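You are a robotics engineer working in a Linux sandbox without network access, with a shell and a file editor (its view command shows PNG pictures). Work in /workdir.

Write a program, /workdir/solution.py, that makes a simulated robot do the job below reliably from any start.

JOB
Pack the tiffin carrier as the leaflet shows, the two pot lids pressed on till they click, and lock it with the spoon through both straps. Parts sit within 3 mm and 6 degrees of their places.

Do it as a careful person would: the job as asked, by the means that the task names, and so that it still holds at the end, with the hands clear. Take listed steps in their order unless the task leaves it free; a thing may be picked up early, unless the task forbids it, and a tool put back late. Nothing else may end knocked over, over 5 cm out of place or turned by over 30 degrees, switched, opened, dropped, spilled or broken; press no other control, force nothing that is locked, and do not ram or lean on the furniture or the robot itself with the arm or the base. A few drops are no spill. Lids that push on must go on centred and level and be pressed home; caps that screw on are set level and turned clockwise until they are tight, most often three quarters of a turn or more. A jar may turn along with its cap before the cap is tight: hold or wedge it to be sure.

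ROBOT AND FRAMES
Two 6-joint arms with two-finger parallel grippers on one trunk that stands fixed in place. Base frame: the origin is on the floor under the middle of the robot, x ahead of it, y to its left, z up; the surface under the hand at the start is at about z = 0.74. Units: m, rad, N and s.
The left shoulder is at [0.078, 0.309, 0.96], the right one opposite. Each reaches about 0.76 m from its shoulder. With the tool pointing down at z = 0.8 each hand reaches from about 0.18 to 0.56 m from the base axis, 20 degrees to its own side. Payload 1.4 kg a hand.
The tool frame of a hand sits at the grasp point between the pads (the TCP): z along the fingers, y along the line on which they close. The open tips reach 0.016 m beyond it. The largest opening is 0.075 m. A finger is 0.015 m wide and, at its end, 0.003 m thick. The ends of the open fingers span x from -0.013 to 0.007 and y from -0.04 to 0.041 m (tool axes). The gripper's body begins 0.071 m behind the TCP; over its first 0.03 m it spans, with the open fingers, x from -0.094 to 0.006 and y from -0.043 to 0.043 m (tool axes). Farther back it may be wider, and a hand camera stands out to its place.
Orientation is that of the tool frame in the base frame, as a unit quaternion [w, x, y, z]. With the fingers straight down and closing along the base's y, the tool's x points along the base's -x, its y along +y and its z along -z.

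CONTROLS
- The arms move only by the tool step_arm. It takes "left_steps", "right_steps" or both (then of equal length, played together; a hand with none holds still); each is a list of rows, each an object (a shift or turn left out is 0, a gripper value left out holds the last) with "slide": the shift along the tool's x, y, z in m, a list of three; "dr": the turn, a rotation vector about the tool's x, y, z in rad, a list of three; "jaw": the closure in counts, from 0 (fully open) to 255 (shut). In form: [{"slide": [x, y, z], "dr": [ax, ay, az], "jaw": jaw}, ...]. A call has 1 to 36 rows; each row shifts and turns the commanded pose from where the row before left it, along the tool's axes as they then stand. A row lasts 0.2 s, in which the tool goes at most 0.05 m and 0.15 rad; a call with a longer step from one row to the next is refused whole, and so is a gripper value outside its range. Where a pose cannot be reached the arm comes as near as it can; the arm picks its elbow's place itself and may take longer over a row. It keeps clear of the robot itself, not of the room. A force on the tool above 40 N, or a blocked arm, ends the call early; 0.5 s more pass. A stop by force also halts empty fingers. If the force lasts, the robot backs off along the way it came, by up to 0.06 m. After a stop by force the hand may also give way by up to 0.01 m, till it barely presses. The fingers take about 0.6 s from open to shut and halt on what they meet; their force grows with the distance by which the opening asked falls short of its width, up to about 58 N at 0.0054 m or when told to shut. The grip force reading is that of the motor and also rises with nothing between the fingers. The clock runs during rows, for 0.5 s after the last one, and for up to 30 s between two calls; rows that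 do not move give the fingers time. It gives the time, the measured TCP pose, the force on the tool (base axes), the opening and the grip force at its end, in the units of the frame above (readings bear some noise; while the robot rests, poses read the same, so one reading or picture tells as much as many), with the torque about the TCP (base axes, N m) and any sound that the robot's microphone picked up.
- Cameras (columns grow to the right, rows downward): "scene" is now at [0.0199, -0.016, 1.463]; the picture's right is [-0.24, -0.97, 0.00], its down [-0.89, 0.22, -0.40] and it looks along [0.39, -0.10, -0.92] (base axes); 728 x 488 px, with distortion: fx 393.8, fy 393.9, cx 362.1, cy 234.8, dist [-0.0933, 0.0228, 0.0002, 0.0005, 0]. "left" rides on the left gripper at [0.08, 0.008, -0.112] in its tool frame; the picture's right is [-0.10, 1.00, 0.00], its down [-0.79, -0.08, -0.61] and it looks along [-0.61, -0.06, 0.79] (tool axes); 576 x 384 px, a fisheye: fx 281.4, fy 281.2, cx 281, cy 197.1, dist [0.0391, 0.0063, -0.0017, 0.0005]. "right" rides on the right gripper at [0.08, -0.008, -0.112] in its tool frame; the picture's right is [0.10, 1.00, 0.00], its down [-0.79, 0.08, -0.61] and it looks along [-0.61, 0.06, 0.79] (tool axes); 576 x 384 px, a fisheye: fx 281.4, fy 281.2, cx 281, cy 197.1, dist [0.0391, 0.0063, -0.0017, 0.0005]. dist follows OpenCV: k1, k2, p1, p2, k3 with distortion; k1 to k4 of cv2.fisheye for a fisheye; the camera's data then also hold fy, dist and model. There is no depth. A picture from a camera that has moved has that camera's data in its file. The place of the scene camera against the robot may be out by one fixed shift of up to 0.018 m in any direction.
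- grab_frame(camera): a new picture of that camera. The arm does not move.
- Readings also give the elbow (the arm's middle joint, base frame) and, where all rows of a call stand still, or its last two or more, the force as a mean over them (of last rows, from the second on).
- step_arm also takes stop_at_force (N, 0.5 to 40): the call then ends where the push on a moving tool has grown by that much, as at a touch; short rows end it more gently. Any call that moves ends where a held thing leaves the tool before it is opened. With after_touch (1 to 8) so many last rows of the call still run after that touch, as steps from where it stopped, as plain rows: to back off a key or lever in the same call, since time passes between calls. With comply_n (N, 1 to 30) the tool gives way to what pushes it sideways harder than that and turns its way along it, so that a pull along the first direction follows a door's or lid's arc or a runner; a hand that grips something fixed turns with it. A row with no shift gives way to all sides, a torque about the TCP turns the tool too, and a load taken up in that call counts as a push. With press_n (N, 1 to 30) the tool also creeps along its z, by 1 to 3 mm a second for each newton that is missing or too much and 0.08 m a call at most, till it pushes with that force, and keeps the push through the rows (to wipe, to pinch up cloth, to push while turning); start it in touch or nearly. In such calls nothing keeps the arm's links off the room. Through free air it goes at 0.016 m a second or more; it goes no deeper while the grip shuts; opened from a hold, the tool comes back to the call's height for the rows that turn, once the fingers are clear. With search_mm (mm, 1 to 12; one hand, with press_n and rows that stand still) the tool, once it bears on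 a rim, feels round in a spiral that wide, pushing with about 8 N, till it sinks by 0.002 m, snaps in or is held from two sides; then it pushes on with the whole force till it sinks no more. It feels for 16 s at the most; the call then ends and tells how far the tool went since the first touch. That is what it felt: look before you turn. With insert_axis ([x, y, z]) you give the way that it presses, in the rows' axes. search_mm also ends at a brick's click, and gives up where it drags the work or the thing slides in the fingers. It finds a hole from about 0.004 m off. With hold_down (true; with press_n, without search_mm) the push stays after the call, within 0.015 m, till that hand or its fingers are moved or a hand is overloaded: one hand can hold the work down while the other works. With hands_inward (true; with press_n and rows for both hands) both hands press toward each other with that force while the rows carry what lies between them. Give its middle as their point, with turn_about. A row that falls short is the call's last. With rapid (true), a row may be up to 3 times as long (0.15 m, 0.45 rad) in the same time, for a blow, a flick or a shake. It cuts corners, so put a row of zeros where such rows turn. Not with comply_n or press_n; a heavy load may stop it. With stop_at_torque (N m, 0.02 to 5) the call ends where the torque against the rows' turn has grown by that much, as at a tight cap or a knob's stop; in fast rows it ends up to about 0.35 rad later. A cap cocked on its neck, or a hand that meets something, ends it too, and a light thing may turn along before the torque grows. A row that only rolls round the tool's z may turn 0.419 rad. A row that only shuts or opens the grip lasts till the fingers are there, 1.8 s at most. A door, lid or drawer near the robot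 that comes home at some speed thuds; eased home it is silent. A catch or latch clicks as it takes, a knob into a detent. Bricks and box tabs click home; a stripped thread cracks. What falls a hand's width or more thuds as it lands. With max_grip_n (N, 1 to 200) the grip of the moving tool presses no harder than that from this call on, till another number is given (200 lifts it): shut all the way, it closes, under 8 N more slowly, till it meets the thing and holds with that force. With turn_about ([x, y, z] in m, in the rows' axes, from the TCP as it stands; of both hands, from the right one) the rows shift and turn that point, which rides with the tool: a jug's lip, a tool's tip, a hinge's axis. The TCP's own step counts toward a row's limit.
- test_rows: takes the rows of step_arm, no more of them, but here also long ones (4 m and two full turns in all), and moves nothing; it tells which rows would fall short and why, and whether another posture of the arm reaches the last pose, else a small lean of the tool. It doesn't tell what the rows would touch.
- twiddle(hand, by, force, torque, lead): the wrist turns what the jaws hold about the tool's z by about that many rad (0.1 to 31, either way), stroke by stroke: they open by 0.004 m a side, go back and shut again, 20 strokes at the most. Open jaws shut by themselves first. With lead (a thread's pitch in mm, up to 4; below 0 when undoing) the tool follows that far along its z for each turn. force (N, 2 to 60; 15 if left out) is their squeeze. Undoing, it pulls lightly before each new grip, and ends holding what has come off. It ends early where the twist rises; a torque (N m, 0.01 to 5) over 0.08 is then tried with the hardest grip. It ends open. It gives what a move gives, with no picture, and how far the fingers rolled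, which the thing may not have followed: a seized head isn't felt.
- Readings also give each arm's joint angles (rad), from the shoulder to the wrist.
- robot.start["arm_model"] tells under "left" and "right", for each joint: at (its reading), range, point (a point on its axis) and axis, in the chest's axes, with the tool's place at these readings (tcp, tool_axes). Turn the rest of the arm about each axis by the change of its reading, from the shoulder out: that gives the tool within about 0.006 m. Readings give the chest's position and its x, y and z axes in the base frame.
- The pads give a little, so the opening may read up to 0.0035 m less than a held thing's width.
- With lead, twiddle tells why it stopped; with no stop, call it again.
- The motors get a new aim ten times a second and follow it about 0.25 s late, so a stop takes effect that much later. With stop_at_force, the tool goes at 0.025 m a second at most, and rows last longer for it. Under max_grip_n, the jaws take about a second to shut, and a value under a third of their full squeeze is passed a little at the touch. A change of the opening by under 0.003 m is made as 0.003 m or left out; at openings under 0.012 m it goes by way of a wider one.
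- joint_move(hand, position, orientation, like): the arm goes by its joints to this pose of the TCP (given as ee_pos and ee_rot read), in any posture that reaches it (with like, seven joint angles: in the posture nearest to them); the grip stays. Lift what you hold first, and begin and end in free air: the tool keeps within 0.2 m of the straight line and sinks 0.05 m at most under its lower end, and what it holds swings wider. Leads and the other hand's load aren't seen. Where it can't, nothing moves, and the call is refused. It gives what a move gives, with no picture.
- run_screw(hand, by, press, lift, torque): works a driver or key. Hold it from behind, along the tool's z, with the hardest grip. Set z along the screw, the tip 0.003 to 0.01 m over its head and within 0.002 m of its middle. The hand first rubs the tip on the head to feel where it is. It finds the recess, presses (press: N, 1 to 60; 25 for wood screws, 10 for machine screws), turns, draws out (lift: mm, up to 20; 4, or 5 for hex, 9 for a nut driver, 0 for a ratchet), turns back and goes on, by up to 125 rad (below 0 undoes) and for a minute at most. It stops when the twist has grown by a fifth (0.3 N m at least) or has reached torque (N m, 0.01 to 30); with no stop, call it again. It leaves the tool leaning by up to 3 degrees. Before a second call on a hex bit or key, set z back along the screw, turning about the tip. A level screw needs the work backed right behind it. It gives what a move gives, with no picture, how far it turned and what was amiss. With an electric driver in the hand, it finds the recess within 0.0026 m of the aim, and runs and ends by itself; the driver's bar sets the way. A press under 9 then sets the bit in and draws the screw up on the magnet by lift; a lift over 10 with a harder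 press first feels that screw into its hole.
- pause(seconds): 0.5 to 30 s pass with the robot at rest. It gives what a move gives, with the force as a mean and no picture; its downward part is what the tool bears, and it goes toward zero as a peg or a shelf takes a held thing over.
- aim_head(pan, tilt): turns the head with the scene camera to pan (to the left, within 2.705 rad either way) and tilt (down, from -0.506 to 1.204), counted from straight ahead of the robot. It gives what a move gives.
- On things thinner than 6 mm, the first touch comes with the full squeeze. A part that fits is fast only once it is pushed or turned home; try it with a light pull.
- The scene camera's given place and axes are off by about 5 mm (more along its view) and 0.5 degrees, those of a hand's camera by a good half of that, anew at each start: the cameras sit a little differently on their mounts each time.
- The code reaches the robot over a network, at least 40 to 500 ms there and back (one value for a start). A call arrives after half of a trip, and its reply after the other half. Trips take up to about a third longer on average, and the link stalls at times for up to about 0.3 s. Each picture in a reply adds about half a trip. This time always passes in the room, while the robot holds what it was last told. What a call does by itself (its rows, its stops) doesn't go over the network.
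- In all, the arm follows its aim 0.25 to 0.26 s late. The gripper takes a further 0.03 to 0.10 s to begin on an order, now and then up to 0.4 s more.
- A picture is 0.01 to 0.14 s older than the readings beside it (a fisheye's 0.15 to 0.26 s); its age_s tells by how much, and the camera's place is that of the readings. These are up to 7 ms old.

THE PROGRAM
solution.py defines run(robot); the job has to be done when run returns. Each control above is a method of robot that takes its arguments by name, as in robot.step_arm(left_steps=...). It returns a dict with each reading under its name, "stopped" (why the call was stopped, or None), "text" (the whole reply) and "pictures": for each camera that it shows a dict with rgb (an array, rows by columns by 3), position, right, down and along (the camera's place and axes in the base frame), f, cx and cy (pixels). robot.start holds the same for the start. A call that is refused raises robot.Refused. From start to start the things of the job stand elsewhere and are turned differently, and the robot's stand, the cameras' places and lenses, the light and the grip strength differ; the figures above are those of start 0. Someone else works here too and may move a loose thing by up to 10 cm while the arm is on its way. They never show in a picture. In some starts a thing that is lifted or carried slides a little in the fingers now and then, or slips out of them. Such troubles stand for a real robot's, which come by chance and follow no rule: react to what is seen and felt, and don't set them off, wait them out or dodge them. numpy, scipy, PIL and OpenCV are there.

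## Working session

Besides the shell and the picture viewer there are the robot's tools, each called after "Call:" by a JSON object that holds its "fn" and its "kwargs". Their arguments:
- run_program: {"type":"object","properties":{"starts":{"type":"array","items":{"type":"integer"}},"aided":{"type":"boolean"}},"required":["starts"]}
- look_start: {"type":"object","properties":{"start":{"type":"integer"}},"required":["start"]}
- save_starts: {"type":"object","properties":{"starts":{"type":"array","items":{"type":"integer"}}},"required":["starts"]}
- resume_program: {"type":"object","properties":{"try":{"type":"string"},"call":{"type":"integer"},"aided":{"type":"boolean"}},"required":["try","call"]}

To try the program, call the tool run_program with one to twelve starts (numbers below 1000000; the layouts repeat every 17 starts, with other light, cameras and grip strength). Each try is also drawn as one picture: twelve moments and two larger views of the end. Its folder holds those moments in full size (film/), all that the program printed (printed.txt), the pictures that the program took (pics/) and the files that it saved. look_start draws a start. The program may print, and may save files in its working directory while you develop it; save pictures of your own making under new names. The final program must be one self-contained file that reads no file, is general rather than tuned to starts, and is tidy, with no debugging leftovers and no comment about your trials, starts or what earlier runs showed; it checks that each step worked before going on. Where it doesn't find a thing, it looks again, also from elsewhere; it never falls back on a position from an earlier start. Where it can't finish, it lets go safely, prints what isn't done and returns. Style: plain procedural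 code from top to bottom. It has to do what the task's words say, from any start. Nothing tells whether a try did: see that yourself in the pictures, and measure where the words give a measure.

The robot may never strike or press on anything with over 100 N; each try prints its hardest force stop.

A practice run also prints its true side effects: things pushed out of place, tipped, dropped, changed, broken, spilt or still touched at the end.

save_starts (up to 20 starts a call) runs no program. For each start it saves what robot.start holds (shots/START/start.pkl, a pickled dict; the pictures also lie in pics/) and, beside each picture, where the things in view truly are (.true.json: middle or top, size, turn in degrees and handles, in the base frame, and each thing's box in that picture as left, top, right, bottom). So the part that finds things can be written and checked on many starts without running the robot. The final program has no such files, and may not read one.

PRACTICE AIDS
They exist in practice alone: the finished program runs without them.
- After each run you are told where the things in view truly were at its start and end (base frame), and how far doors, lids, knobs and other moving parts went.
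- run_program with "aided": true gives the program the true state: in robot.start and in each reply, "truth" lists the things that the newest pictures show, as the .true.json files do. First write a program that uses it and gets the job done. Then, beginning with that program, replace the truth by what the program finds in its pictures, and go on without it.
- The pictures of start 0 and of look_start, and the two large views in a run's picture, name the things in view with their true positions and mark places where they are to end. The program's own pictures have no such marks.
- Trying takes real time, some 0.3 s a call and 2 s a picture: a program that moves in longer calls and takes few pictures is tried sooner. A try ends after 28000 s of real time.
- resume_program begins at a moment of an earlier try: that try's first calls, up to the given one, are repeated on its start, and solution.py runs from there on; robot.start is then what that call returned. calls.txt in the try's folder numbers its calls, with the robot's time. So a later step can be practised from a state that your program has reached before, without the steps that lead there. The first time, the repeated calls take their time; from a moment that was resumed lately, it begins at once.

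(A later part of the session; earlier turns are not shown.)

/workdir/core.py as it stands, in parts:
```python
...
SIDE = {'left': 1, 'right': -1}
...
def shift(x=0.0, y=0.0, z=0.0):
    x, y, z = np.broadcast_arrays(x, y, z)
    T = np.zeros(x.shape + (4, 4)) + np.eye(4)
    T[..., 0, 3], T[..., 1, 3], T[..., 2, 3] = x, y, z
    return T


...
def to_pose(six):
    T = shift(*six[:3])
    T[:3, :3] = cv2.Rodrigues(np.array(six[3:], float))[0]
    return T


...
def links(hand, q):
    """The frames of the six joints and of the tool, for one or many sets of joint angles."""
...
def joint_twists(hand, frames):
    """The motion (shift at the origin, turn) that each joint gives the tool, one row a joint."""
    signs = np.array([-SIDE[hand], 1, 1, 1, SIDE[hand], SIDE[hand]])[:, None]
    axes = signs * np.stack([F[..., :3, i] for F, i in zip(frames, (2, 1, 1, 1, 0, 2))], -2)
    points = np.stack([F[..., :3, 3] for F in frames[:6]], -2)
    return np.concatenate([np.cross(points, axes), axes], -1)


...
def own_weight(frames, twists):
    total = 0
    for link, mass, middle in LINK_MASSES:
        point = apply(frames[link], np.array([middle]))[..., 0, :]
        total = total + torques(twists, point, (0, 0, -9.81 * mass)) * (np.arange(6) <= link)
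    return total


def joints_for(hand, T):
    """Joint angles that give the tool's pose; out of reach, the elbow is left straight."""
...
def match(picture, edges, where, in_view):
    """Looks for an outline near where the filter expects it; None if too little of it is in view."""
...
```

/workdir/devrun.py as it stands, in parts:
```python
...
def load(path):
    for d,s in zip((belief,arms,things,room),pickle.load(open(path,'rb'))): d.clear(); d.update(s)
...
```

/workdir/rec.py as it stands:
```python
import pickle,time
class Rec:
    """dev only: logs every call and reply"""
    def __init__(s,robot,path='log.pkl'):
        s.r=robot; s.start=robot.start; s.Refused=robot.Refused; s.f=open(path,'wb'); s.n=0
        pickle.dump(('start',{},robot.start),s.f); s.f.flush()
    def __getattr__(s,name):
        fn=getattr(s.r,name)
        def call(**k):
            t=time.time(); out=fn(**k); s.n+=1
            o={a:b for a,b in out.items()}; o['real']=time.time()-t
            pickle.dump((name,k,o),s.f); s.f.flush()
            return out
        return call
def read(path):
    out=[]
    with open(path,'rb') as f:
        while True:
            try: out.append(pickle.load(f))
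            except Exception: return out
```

View /workdir/view/a.png

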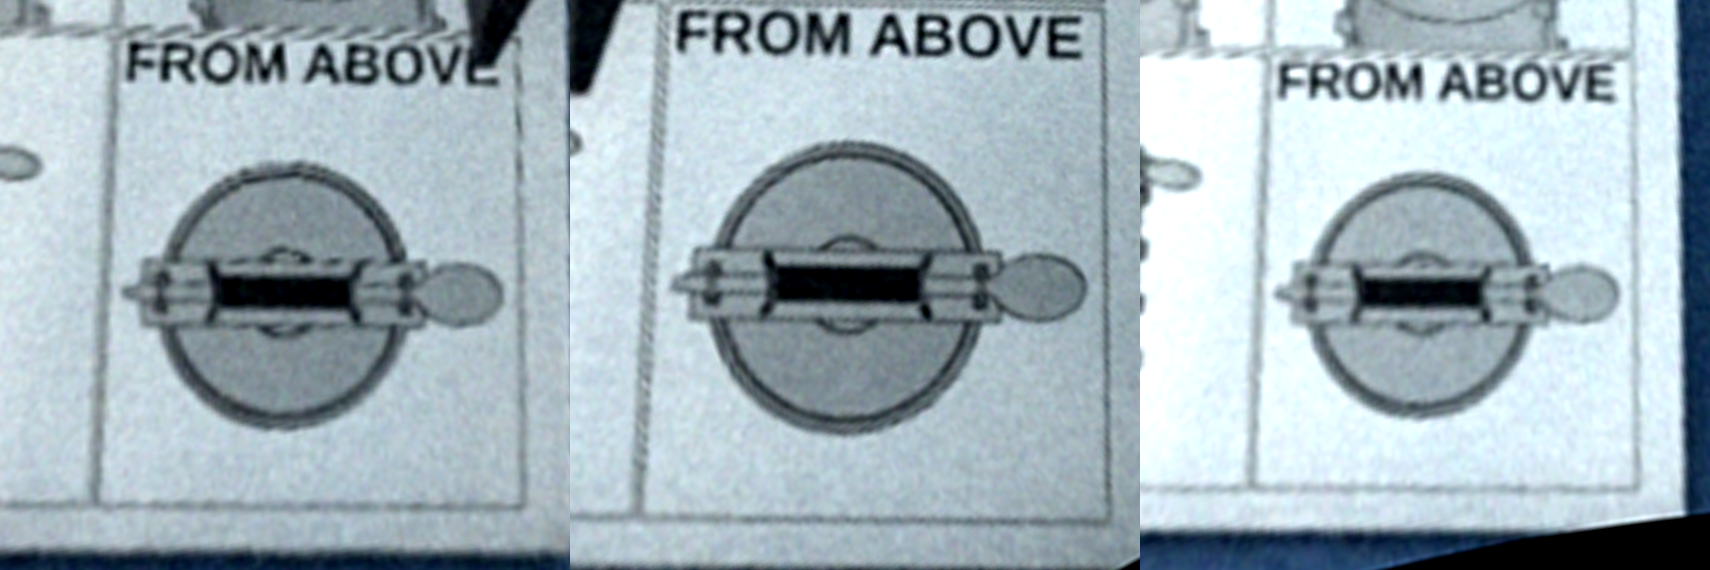

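```bash
cd /workdir
cat > tools/s3.py <<'E'
from dev import *
import re
def samples(run):
    L=read(f'/workdir/runs/{run}/log.pkl'); aim={}; out=[]; prev={}
    sl={}
    for l in open(f'/workdir/runs/{run}/printed.txt'):
        m=re.match(r'\s+\[(\d+)\] t=.*slack \[(.*?)\] w (\S+)',l)
        if m: sl[int(m[1])]=np.array(m[2].split(),float)
    for i,(n,k,o) in enumerate(L):
        if n=='joint_move':
            T=shift(*k['position']); T[:3,:3]=Rotation.from_quat(np.roll(k['orientation'],-1)).as_matrix(); aim[k['hand']]=T; prev[k['hand']]=np.delete(o[k['hand']+'_joint angles'],2)
        if n=='step_arm':
            for h in SIDE:
                if h+'_steps' not in k or h not in aim: continue
                A=[aim[h]]
                for r in k[h+'_steps']:
                    aim[h]=aim[h]@to_pose(list(r.get('slide',[0,0,0]))+list(r.get('dr',[0,0,0])))
                    if r.get('slide'): A.append(aim[h])
                A=joints_for(h,np.array(A)); q=np.delete(o[h+'_joint angles'],2); dq=(q-prev[h])*1e3; prev[h]=q
                if o['stopped'] or len(A)<2 or o[h+'_force'][2]>3.5: continue
                d=np.diff(A,axis=0); mono=(np.abs(np.sign(d).sum(0))==len(d))|(np.abs(d[-3:].sum(0))>0.04)
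                s=sl.get(i,(A[-1]-q)*1e3); fr=links(h,q); tau=own_weight(fr,joint_twists(h,fr))
                for j in range(6):
                    if mono[j] and abs(dq[j])>2.5 and (len(d)>3 or np.sign(dq[j])==np.sign(d[-1,j])): out.append((j,np.sign(d[-1,j]),s[j],tau[j],abs(d[-1,j])*1e3,q[j],h=='left'))
    return out
if __name__=='__main__':
  for run in sys.argv[1:]:
    D=np.array(samples(run)); print(run)
    for j in range(6):
        d=D[D[:,0]==j]; X=np.c_[d[:,1],d[:,1]*np.abs(d[:,3]),d[:,1]*np.minimum(d[:,4],30)/30,np.ones(len(d)),d[:,3]]
        c=np.linalg.solve(X.T@X+0.01*np.eye(5),X.T@d[:,2]); print(j,len(d),'d0,d/tau,d/speed,b0,b/tau',c,'res',(d[:,2]-X@c).std().round(2),'tau',d[:,3].mean().round(1),d[:,3].std().round(1),'mean d',(d[:,1]*d[:,2]).mean().round(1))
E
cd tools && python s3.py 009_start12 010_start12 005_start12 005_start29
```

```text
009_start12
0 47 d0,d/tau,d/speed,b0,b/tau [3.93 0.   1.46 2.34 0.  ] res 2.59 tau 0.0 0.0 mean d 3.9
1 48 d0,d/tau,d/speed,b0,b/tau [ 7.23  0.62 10.82 11.84 -1.35] res 7.99 tau 7.3 2.1 mean d 14.6
2 60 d0,d/tau,d/speed,b0,b/tau [  6.92   0.49  -2.13 -10.54   2.6 ] res 6.54 tau 4.8 0.6 mean d 8.3
3 53 d0,d/tau,d/speed,b0,b/tau [ 6.12 -0.48  1.13 -2.76  3.07] res 5.56 tau 0.1 0.1 mean d 6.4
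4 29 d0,d/tau,d/speed,b0,b/tau [ 3.75 29.93  7.77 -0.1  22.25] res 5.37 tau 0.0 0.0 mean d 7.2
5 41 d0,d/tau,d/speed,b0,b/tau [ 4.66  2.15  2.82  1.68 -6.3 ] res 3.29 tau -0.0 0.0 mean d 5.3
010_start12
0 68 d0,d/tau,d/speed,b0,b/tau [ 3.13  0.   -0.15  3.09  0.  ] res 3.2 tau 0.0 0.0 mean d 3.2
1 51 d0,d/tau,d/speed,b0,b/tau [-18.32   4.15   6.57  -6.13   0.6 ] res 3.02 tau 6.2 0.1 mean d 10.0
2 59 d0,d/tau,d/speed,b0,b/tau [-11.9    3.3    3.57  59.2  -10.79] res 6.4 tau 5.4 0.2 mean d 7.7
3 60 d0,d/tau,d/speed,b0,b/tau [ 2.3   5.69 -0.18 -3.21  4.67] res 4.41 tau 0.3 0.2 mean d 3.7
4 61 d0,d/tau,d/speed,b0,b/tau [ 3.43 26.31  1.02  3.55 15.  ] res 2.81 tau -0.1 0.1 mean d 5.6
5 53 d0,d/tau,d/speed,b0,b/tau [  3.85   3.86   0.37   2.12 -12.72] res 3.0 tau 0.0 0.0 mean d 4.1
005_start12
0 44 d0,d/tau,d/speed,b0,b/tau [ 0.29  0.   15.83 -0.84  0.  ] res 2.57 tau 0.0 0.0 mean d 3.2
1 34 d0,d/tau,d/speed,b0,b/tau [ 2.54  1.3   3.05 14.45 -2.79] res 1.16 tau 5.7 0.5 mean d 10.4
2 60 d0,d/tau,d/speed,b0,b/tau [11.4  -0.76 10.   -5.78  1.  ] res 1.76 tau 5.0 0.0 mean d 9.7
3 31 d0,d/tau,d/speed,b0,b/tau [ 5.35  2.96  9.66 -0.36 20.63] res 1.45 tau 0.0 0.0 mean d 7.8
4 0 d0,d/tau,d/speed,b0,b/tau [0. 0. 0. 0. 0.] res nan tau nan nan mean d nan
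5 39 d0,d/tau,d/speed,b0,b/tau [ 4.2   0.11 10.42  1.88 -0.58] res 1.35 tau -0.0 0.0 mean d 6.0
005_start29
0 44 d0,d/tau,d/speed,b0,b/tau [ 0.12  0.   21.3  -1.23  0.  ] res 2.31 tau 0.0 0.0 mean d 3.9
1 31 d0,d/tau,d/speed,b0,b/tau [ 1.07  1.52  0.63 19.73 -3.65] res 1.59 tau 5.7 0.5 mean d 9.5
2 59 d0,d/tau,d/speed,b0,b/tau [ 10.78  -0.2    0.55 -16.61   2.9 ] res 2.61 tau 5.0 0.0 mean d 9.8
3 36 d0,d/tau,d/speed,b0,b/tau [ 2.82  7.88 17.87  0.89  0.15] res 1.85 tau 0.0 0.0 mean d 7.5
4 0 d0,d/tau,d/speed,b0,b/tau [0. 0. 0. 0. 0.] res nan tau nan nan mean d nan
5 40 d0,d/tau,d/speed,b0,b/tau [ 3.73  0.18 19.09 -2.1   6.78] res 2.43 tau -0.0 0.0 mean d 7.4
numpy/_core/_methods.py:222: RuntimeWarning: Degrees of freedom <= 0 for slice
  ret = _var(a, axis=axis, dtype=dtype, out=out, ddof=ddof,
numpy/_core/_methods.py:180: RuntimeWarning: invalid value encountered in divide
  arrmean = um.true_divide(arrmean, div, out=arrmean,
numpy/_core/_methods.py:214: RuntimeWarning: invalid value encountered in scalar divide
  ret = ret.dtype.type(ret / rcount)
/workdir/tools/s3.py:31: RuntimeWarning: Mean of empty slice.
  c=np.linalg.solve(X.T@X+0.01*np.eye(5),X.T@d[:,2]); print(j,len(d),'d0,d/tau,d/speed,b0,b/tau',c,'res',(d[:,2]-X@c).std().round(2),'tau',d[:,3].mean().round(1),d[:,3].std().round(1),'mean d',(d[:,1]*d[:,2]).mean().round(1))
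numpy/_core/_methods.py:144: RuntimeWarning: invalid value encountered in scalar divide
  ret = ret.dtype.type(ret / rcount)
```

```bash
cd /workdir && python -c "
import pickle,numpy as np
np.set_printoptions(precision=0,suppress=True,linewidth=200)
o=pickle.load(open('runs/010_start12/out.pkl','rb'))
for t,a,l,r in o[:70]: print(t,a[1:4],'|',' '.join('%3.0f'%x for x in a-l),'|',' '.join('%3.0f'%x for x in a-r))
"; python - <<'E'
import sys; sys.path.insert(0,'/workdir')
from rec import read
L=read('/workdir/runs/009_start12/log.pkl')
print(L[79][2]['text'])
E
```

```text
ramp [0. 0. 0.] |   4   0  -6   1   5   4 |   1   1  -2   5   1   2
ramp [3. 3. 3.] |   5   5  -5   4   8   5 |   1   4  -1   7   4   4
ramp [6. 6. 6.] |   3   6   0   7   6   4 |   4   5   2   3   7   7
ramp [9. 9. 9.] |   6   9   3   8   9   7 |   5   8   5   6   7   8
ramp [12. 12. 12.] |   4   5   6   4   1   3 |   4   7   8   2   8  11
ramp [15. 15. 15.] |   7   6   9   4   4   6 |   4   3   7  -2   9   2
ramp [18. 18. 18.] |   8   6  10   5   7   9 |   3   6   7   1  11   5
ramp [21. 21. 21.] |   8   9   6   4   9   5 |   3   4   8  -3  14   6
ramp [24. 24. 24.] |   4  12   6   6   3   5 |   4   7   9   0  17   5
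ramp [27. 27. 27.] |   7  10   9   5   6   8 |   4   7   9  -1  13   7
ramp [30. 30. 30.] |   6   6  12   1   7   2 |   3  10   3   2   9   6
ramp [33. 33. 33.] |   4   9  11   4   5   5 |   4   7   4   2  12   7
ramp [36. 36. 36.] |   2   3   7  -0   3   5 |   4   7   7   5   9   7
ramp [33. 33. 33.] |  -0   0   4  -3   1   2 |   3   6   3   2   6   4
ramp [30. 30. 30.] |  -1  -3   1  -6  -2  -1 |   3   3   0  -1   3   3
ramp [27. 27. 27.] |  -2  -6  -2  -5  -5  -3 |   0  -0  -3   1   0  -2
ramp [24. 24. 24.] |  -5  -9  -3  -8  -8  -6 |  -5  -3  -6  -4  -3  -5
ramp [21. 21. 21.] |  -1 -12  -4  -6  -2  -2 |  -4  -6  -9  -2  -6  -6
ramp [18. 18. 18.] |  -4 -11  -7  -2  -7  -6 |  -7  -9 -12  -5  -9  -8
ramp [15. 15. 15.] |  -7 -14   0  -5 -10  -8 |  -5 -11 -14  -8  -8  -7
ramp [12. 12. 12.] |  -3 -14  -3  -6  -4  -5 |  -8 -10 -15  -9  -8 -10
ramp [9. 9. 9.] |  -4 -10  -4  -6  -7  -3 |  -6  -6 -13  -3  -9 -10
ramp [6. 6. 6.] |  -2 -13   0  -9  -3  -6 |  -5  -9 -12  -4  -8 -11
ramp [3. 3. 3.] |  -3 -16  -3 -12  -6  -6 |  -5 -10 -12  -6  -8  -2
ramp [0. 0. 0.] |  -6 -14  -5 -13 -11  -9 |  -6  -5 -13   0  -6  -3
ramp [-3. -3. -3.] |  -4 -13  -4 -13  -3  -6 |  -4  -4 -16   2  -5  -2
ramp [-6. -6. -6.] |  -7 -13  -7 -10  -6  -9 |  -7  -7 -10  -2  -8  -5
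ramp [-9. -9. -9.] |  -7 -12  -8  -8  -6  -5 |  -4  -8 -13  -4  -6  -5
still [-9. -9. -9.] |  -7 -11  -8  -8  -6  -5 |  -4  -8 -13  -4  -6  -5
still [-9. -9. -9.] |  -7 -11  -8  -8  -6  -5 |  -4  -8 -11  -4  -6  -5
still [-9. -9. -9.] |  -7 -11  -7  -8  -6  -5 |  -4  -8 -11  -4  -6  -5
ramp1 [-9. -9. -9.] |  -5 -11  -7  -8  -6  -5 |  -4  -8 -11  -4  -6  -5
ramp1 [-6. -9. -9.] |  -5  -8  -7  -8  -6  -5 |  -4  -5 -11  -2  -6  -5
ramp1 [-3. -9. -9.] |  -5  -5  -7  -6  -6  -5 |  -4  -2 -11  -2  -6  -5
ramp1 [ 0. -9. -9.] |  -5  -2  -7  -6  -6  -5 |  -4   1 -11  -2  -6  -5
ramp1 [ 3. -9. -9.] |  -5   1  -7  -3  -6  -5 |  -4   4 -11   0  -6  -5
ramp1 [ 6. -9. -9.] |  -5   4  -7  -3  -6  -5 |  -4   7 -11   2  -6  -5
ramp1 [ 9. -9. -9.] |  -5   7  -7  -3  -7  -5 |  -4   8 -10  -2  -6  -5
ramp1 [12. -9. -9.] |  -5  10  -7  -3  -7  -5 |  -4  11 -10  -2  -6  -5
ramp1 [15. -9. -9.] |  -5  13  -7  -3  -7  -5 |  -3  14 -10  -2  -6  -5
ramp1 [18. -9. -9.] |  -3   6  -5  -5  -2  -5 |  -3  15 -10  -2  -6  -5
ramp1 [21. -9. -9.] |  -3   9  -5  -5  -2  -5 |  -3  18 -10   0  -6  -5
ramp1 [24. -9. -9.] |  -3  12  -5  -5  -2  -5 |  -3   9  -8  -2  -6  -5
ramp1 [27. -9. -9.] |  -3   8  -3  -6  -2  -5 |  -3  12  -8  -2  -6  -3
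ramp2 [-9. -9. -9.] |  -3 -16  -3  -5   0  -5 |  -3 -12  -8  -2  -6  -3
ramp2 [-9. -6. -9.] |  -1 -12   0  -5   0  -5 |  -3 -12  -5  -2  -6  -5
ramp2 [-9. -3. -9.] |  -0  -9   3  -3   0  -4 |  -3  -8  -2  -2  -6  -3
ramp2 [-9.  0. -9.] |  -0  -9   6  -5   0  -4 |  -3  -8   1  -2  -6  -5
ramp2 [-9.  3. -9.] |  -0  -9   9  -3   0  -4 |  -3  -8   4  -2  -6  -3
ramp2 [-9.  6. -9.] |  -0  -9  12  -5  -2  -4 |  -3  -7   4  -2  -6  -3
ramp2 [-9.  9. -9.] |  -0  -9  13  -5  -2  -4 |  -4  -7   7  -4  -6  -5
ramp2 [-9. 12. -9.] |  -0  -7   9  -5  -2  -4 |  -3  -7   6  -4  -6  -5
ramp2 [-9. 15. -9.] |  -0  -7   9  -3  -2  -4 |  -4  -5   4  -4  -6  -5
ramp2 [-9. 18. -9.] |  -1  -7  12  -5  -2  -4 |  -3  -5   2  -2  -6  -5
ramp2 [-9. 21. -9.] |  -1  -7  11  -3  -2  -4 |  -3  -5   1  -2  -6  -5
ramp2 [-9. 24. -9.] |  -0  -7  11  -5  -2  -4 |  -3  -5   4  -2  -6  -3
ramp2 [-9. 27. -9.] |  -0  -7  12  -5  -2  -4 |  -3  -5   4   0  -4  -3
ramp3 [-9. -9. -9.] |   2  -7  -3  -5   0  -4 |  -3  -5 -10  -2  -4  -3
ramp3 [-9. -9. -6.] |  -0  -7  -3  -2   0  -4 |  -3  -5 -10   1  -4  -3
ramp3 [-9. -9. -3.] |  -0  -7  -3   1   0  -4 |  -1  -5 -10   4  -4  -3
ramp3 [-9. -9.  0.] |  -0  -7  -3   4   0  -4 |  -1  -3 -10   7  -4  -3
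ramp3 [-9. -9.  3.] |  -0  -7  -3   4   0  -4 |  -1  -3 -10   5  -4  -3
ramp3 [-9. -9.  6.] |  -0  -7  -3   7   0  -4 |  -1  -3 -10   8  -4  -3
ramp3 [-9. -9.  9.] |  -0  -7  -3  10   0  -4 |  -1  -3 -10   6  -4  -3
ramp3 [-9. -9. 12.] |  -0  -7  -1   9   0  -4 |  -1  -3 -10   9  -4  -3
ramp3 [-9. -9. 15.] |   2  -7  -1  12   0  -4 |  -1  -3 -10   8  -4  -3
ramp3 [-9. -9. 18.] |   2  -7  -1   5  -2  -4 |  -1  -3 -10  11  -4  -3
ramp3 [-9. -9. 21.] |  -0  -7  -1   8  -2  -4 |  -1  -3 -10  14  -4  -3
ramp3 [-9. -9. 24.] |   2  -7  -1  11   0  -4 |   1  -3  -8   5  -4  -3
ramp3 [-9. -9. 27.] |  -0  -7  -1  14   0  -4 |  -1  -3  -8   8  -4  -3
t: 136.1
left_ee_pos: [0.0991, 0.562, 1.061]
left_ee_rot: [0.117, -0.617, 0.773, 0.09]
left_force: [0.1, -0.4, 0.3]
left_mean force: [0.09, -0.24, -0.09]
left_moment: [0.0, 0.02, 0.03]
left_gripper_width: 0.075
left_grasp_force: 0.1
left_joint angles: [-1.428, -0.084, 0.0, 1.569, 1.361, 1.541, -0.075]
left_elbow: [0.06, 0.2981, 1.2229]
right_ee_pos: [0.424, -0.1581, 1.0032]
right_ee_rot: [0.072, 0.065, 0.995, 0.01]
right_force: [3.7, 2.2, 2.3]
right_mean force: [4.72, 2.46, 2.15]
right_moment: [0.01, 0.04, 0.0]
right_gripper_width: 0.0161
right_grasp_force: 52.4
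right_joint angles: [0.337, 0.517, 0.0, 1.066, 1.419, 1.609, 0.466]
right_elbow: [0.202, -0.25, 1.19]
right joints allow a turn about the tool's z of: [1.571, -2.618]
chest position: [-0.0002, 0.0, 0.9601]
chest axes: [[1.0, 0.0, 0.0], [0.0, 1.0, 0.0], [0.0, 0.0, 1.0]]
head pan, tilt: [-0.225, 1.098]
```

```bash
cd /workdir/tools && cat > s4.py <<'E'
from dev import *
L=read('/workdir/runs/010_start12/log.pkl'); h='right'; E=[]
for i,(n,k,o) in enumerate(L):
    q=np.delete(o[h+'_joint angles'],2); T=shift(*o[h+'_ee_pos']); T[:3,:3]=Rotation.from_quat(np.roll(o[h+'_ee_rot'],-1)).as_matrix()
    e=(joints_for(h,T)-q)*1e3; E.append(np.r_[(links(h,q)[6][:3,3]-T[:3,3])*1e3,e])
    if 32<i<62: print(i,q*1e3,np.array(o[h+'_ee_pos'])*1e3,E[-1][:3], o['chest position'] if 'chest position' in o else '')
E=np.array(E)[6:]; print(E.mean(0),E.std(0))
E
python s4.py
```

```text
33 [ 579.   99. 1630. 1332. 1960. 1365.] [ 330.4 -150.3  999.3] [ 0.28 -0.53 -0.08] [-0.0002, 0.0, 0.9601]
34 [ 579.   99. 1628. 1332. 1960. 1365.] [ 330.6 -150.3  999.5] [ 0.45 -0.28  0.25] [-0.0002, 0.0, 0.9601]
35 [ 579.   99. 1628. 1332. 1960. 1365.] [ 330.7 -150.3  999.7] [ 0.35 -0.28  0.05] [-0.0002, 0.0, 0.9601]
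36 [ 579.   99. 1628. 1332. 1960. 1365.] [ 330.8 -150.3  999.8] [ 0.25 -0.28 -0.05] [-0.0002, 0.0, 0.9601]
37 [ 579.   99. 1628. 1330. 1960. 1365.] [ 331.4 -150.3 1000. ] [ 0.06 -0.02 -0.23] [-0.0002, 0.0, 0.9601]
38 [ 579.   99. 1628. 1330. 1960. 1365.] [ 331.5 -150.2 1000. ] [-0.04 -0.12 -0.23] [-0.0002, 0.0, 0.9601]
39 [ 579.   99. 1628. 1330. 1960. 1365.] [ 331.5 -150.3 1000. ] [-0.04 -0.02 -0.23] [-0.0002, 0.0, 0.9601]
40 [ 579.   99. 1628. 1328. 1960. 1365.] [ 331.8 -150.2 1000. ] [ 0.07  0.15 -0.21] [-0.0002, 0.0, 0.9601]
41 [ 579.   99. 1628. 1326. 1960. 1365.] [ 332.5 -149.9  999.9] [-0.22  0.12 -0.08] [-0.0002, 0.0, 0.9601]
42 [ 579.  101. 1627. 1330. 1960. 1365.] [ 332.  -150.3  999.6] [-0.29  0.15 -0.15] [-0.0002, 0.0, 0.9601]
43 [ 579.  101. 1627. 1330. 1960. 1365.] [ 332.1 -150.3  999.6] [-0.39  0.15 -0.15] [-0.0002, 0.0, 0.9601]
44 [ 578.  101. 1627. 1330. 1960. 1365.] [ 332.1 -150.3  999.6] [-0.24 -0.12 -0.15] [-0.0002, 0.0, 0.9601]
45 [ 578.  103. 1627. 1330. 1960. 1365.] [ 332.1 -150.2  999. ] [-0.17 -0.18 -0.12] [-0.0002, 0.0, 0.9601]
46 [ 578.  103. 1627. 1328. 1960. 1365.] [ 332.4 -150.1  998.9] [-0.06 -0.01 -0.  ] [-0.0002, 0.0, 0.9601]
47 [ 578.  115. 1625. 1330. 1960. 1365.] [ 332.5 -149.9  995.8] [0.18 0.01 0.12] [-0.0002, 0.0, 0.9601]
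48 [ 578.  115. 1625. 1330. 1960. 1363.] [ 332.6 -149.9  995.7] [ 0.02 -0.05  0.22] [-0.0002, 0.0, 0.9601]
49 [ 578.  103. 1625. 1330. 1960. 1363.] [ 332.3 -150.3  999.9] [-0.06  0.1  -0.5 ] [-0.0002, 0.0, 0.9601]
50 [ 578.  103. 1625. 1330. 1960. 1365.] [ 332.3 -150.2  999.9] [ 0.    0.06 -0.5 ] [-0.0002, 0.0, 0.9601]
51 [ 578.   99. 1625. 1330. 1960. 1363.] [ 332.2 -150.1 1000.4] [-0.1  -0.18  0.16] [-0.0002, 0.0, 0.9601]
52 [ 578.   99. 1625. 1330. 1960. 1365.] [ 332.  -150.1 1000.3] [ 0.17 -0.12  0.26] [-0.0002, 0.0, 0.9601]
53 [ 578.   99. 1625. 1330. 1960. 1363.] [ 332.  -150.3 1000.4] [0.1  0.02 0.16] [-0.0002, 0.0, 0.9601]
54 [ 578.   98. 1628. 1330. 1960. 1363.] [ 331.5 -150.7  999.9] [0.01 0.03 0.16] [-0.0002, 0.0, 0.9601]
55 [ 579.   98. 1628. 1332. 1960. 1365.] [ 330.8 -150.3  999.8] [ 0.22 -0.31  0.24] [-0.0002, 0.0, 0.9601]
56 [ 578.   98. 1632. 1332. 1960. 1365.] [ 330.8 -151.   999.3] [-0.38 -0.36 -0.31] [-0.0002, 0.0, 0.9601]
57 [ 579.   96. 1637. 1332. 1960. 1365.] [ 329.3 -151.5  998.2] [-0.03 -0.25  0.05] [-0.0002, 0.0, 0.9601]
58 [ 578.   96. 1642. 1330. 1960. 1365.] [ 328.7 -152.1  997.2] [ 0.18 -0.27 -0.23] [-0.0002, 0.0, 0.9601]
59 [ 578.   96. 1646. 1330. 1960. 1365.] [ 328.5 -152.8  996.3] [-0.38 -0.06 -0.37] [-0.0002, 0.0, 0.9601]
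60 [ 578.   96. 1646. 1330. 1960. 1363.] [ 328.4 -152.8  996.2] [-0.34 -0.12 -0.27] [-0.0002, 0.0, 0.9601]
61 [ 578.   96. 1649. 1328. 1958. 1363.] [ 327.6 -153.1  994.9] [0.11 0.36 0.22] [-0.0002, 0.0, 0.9601]
[-0.02 -0.03 -0.02  0.15  0.19 -0.28  0.2   0.18  0.16] [0.24 0.19 0.24 0.85 1.05 1.17 1.24 1.07 1.13]
```

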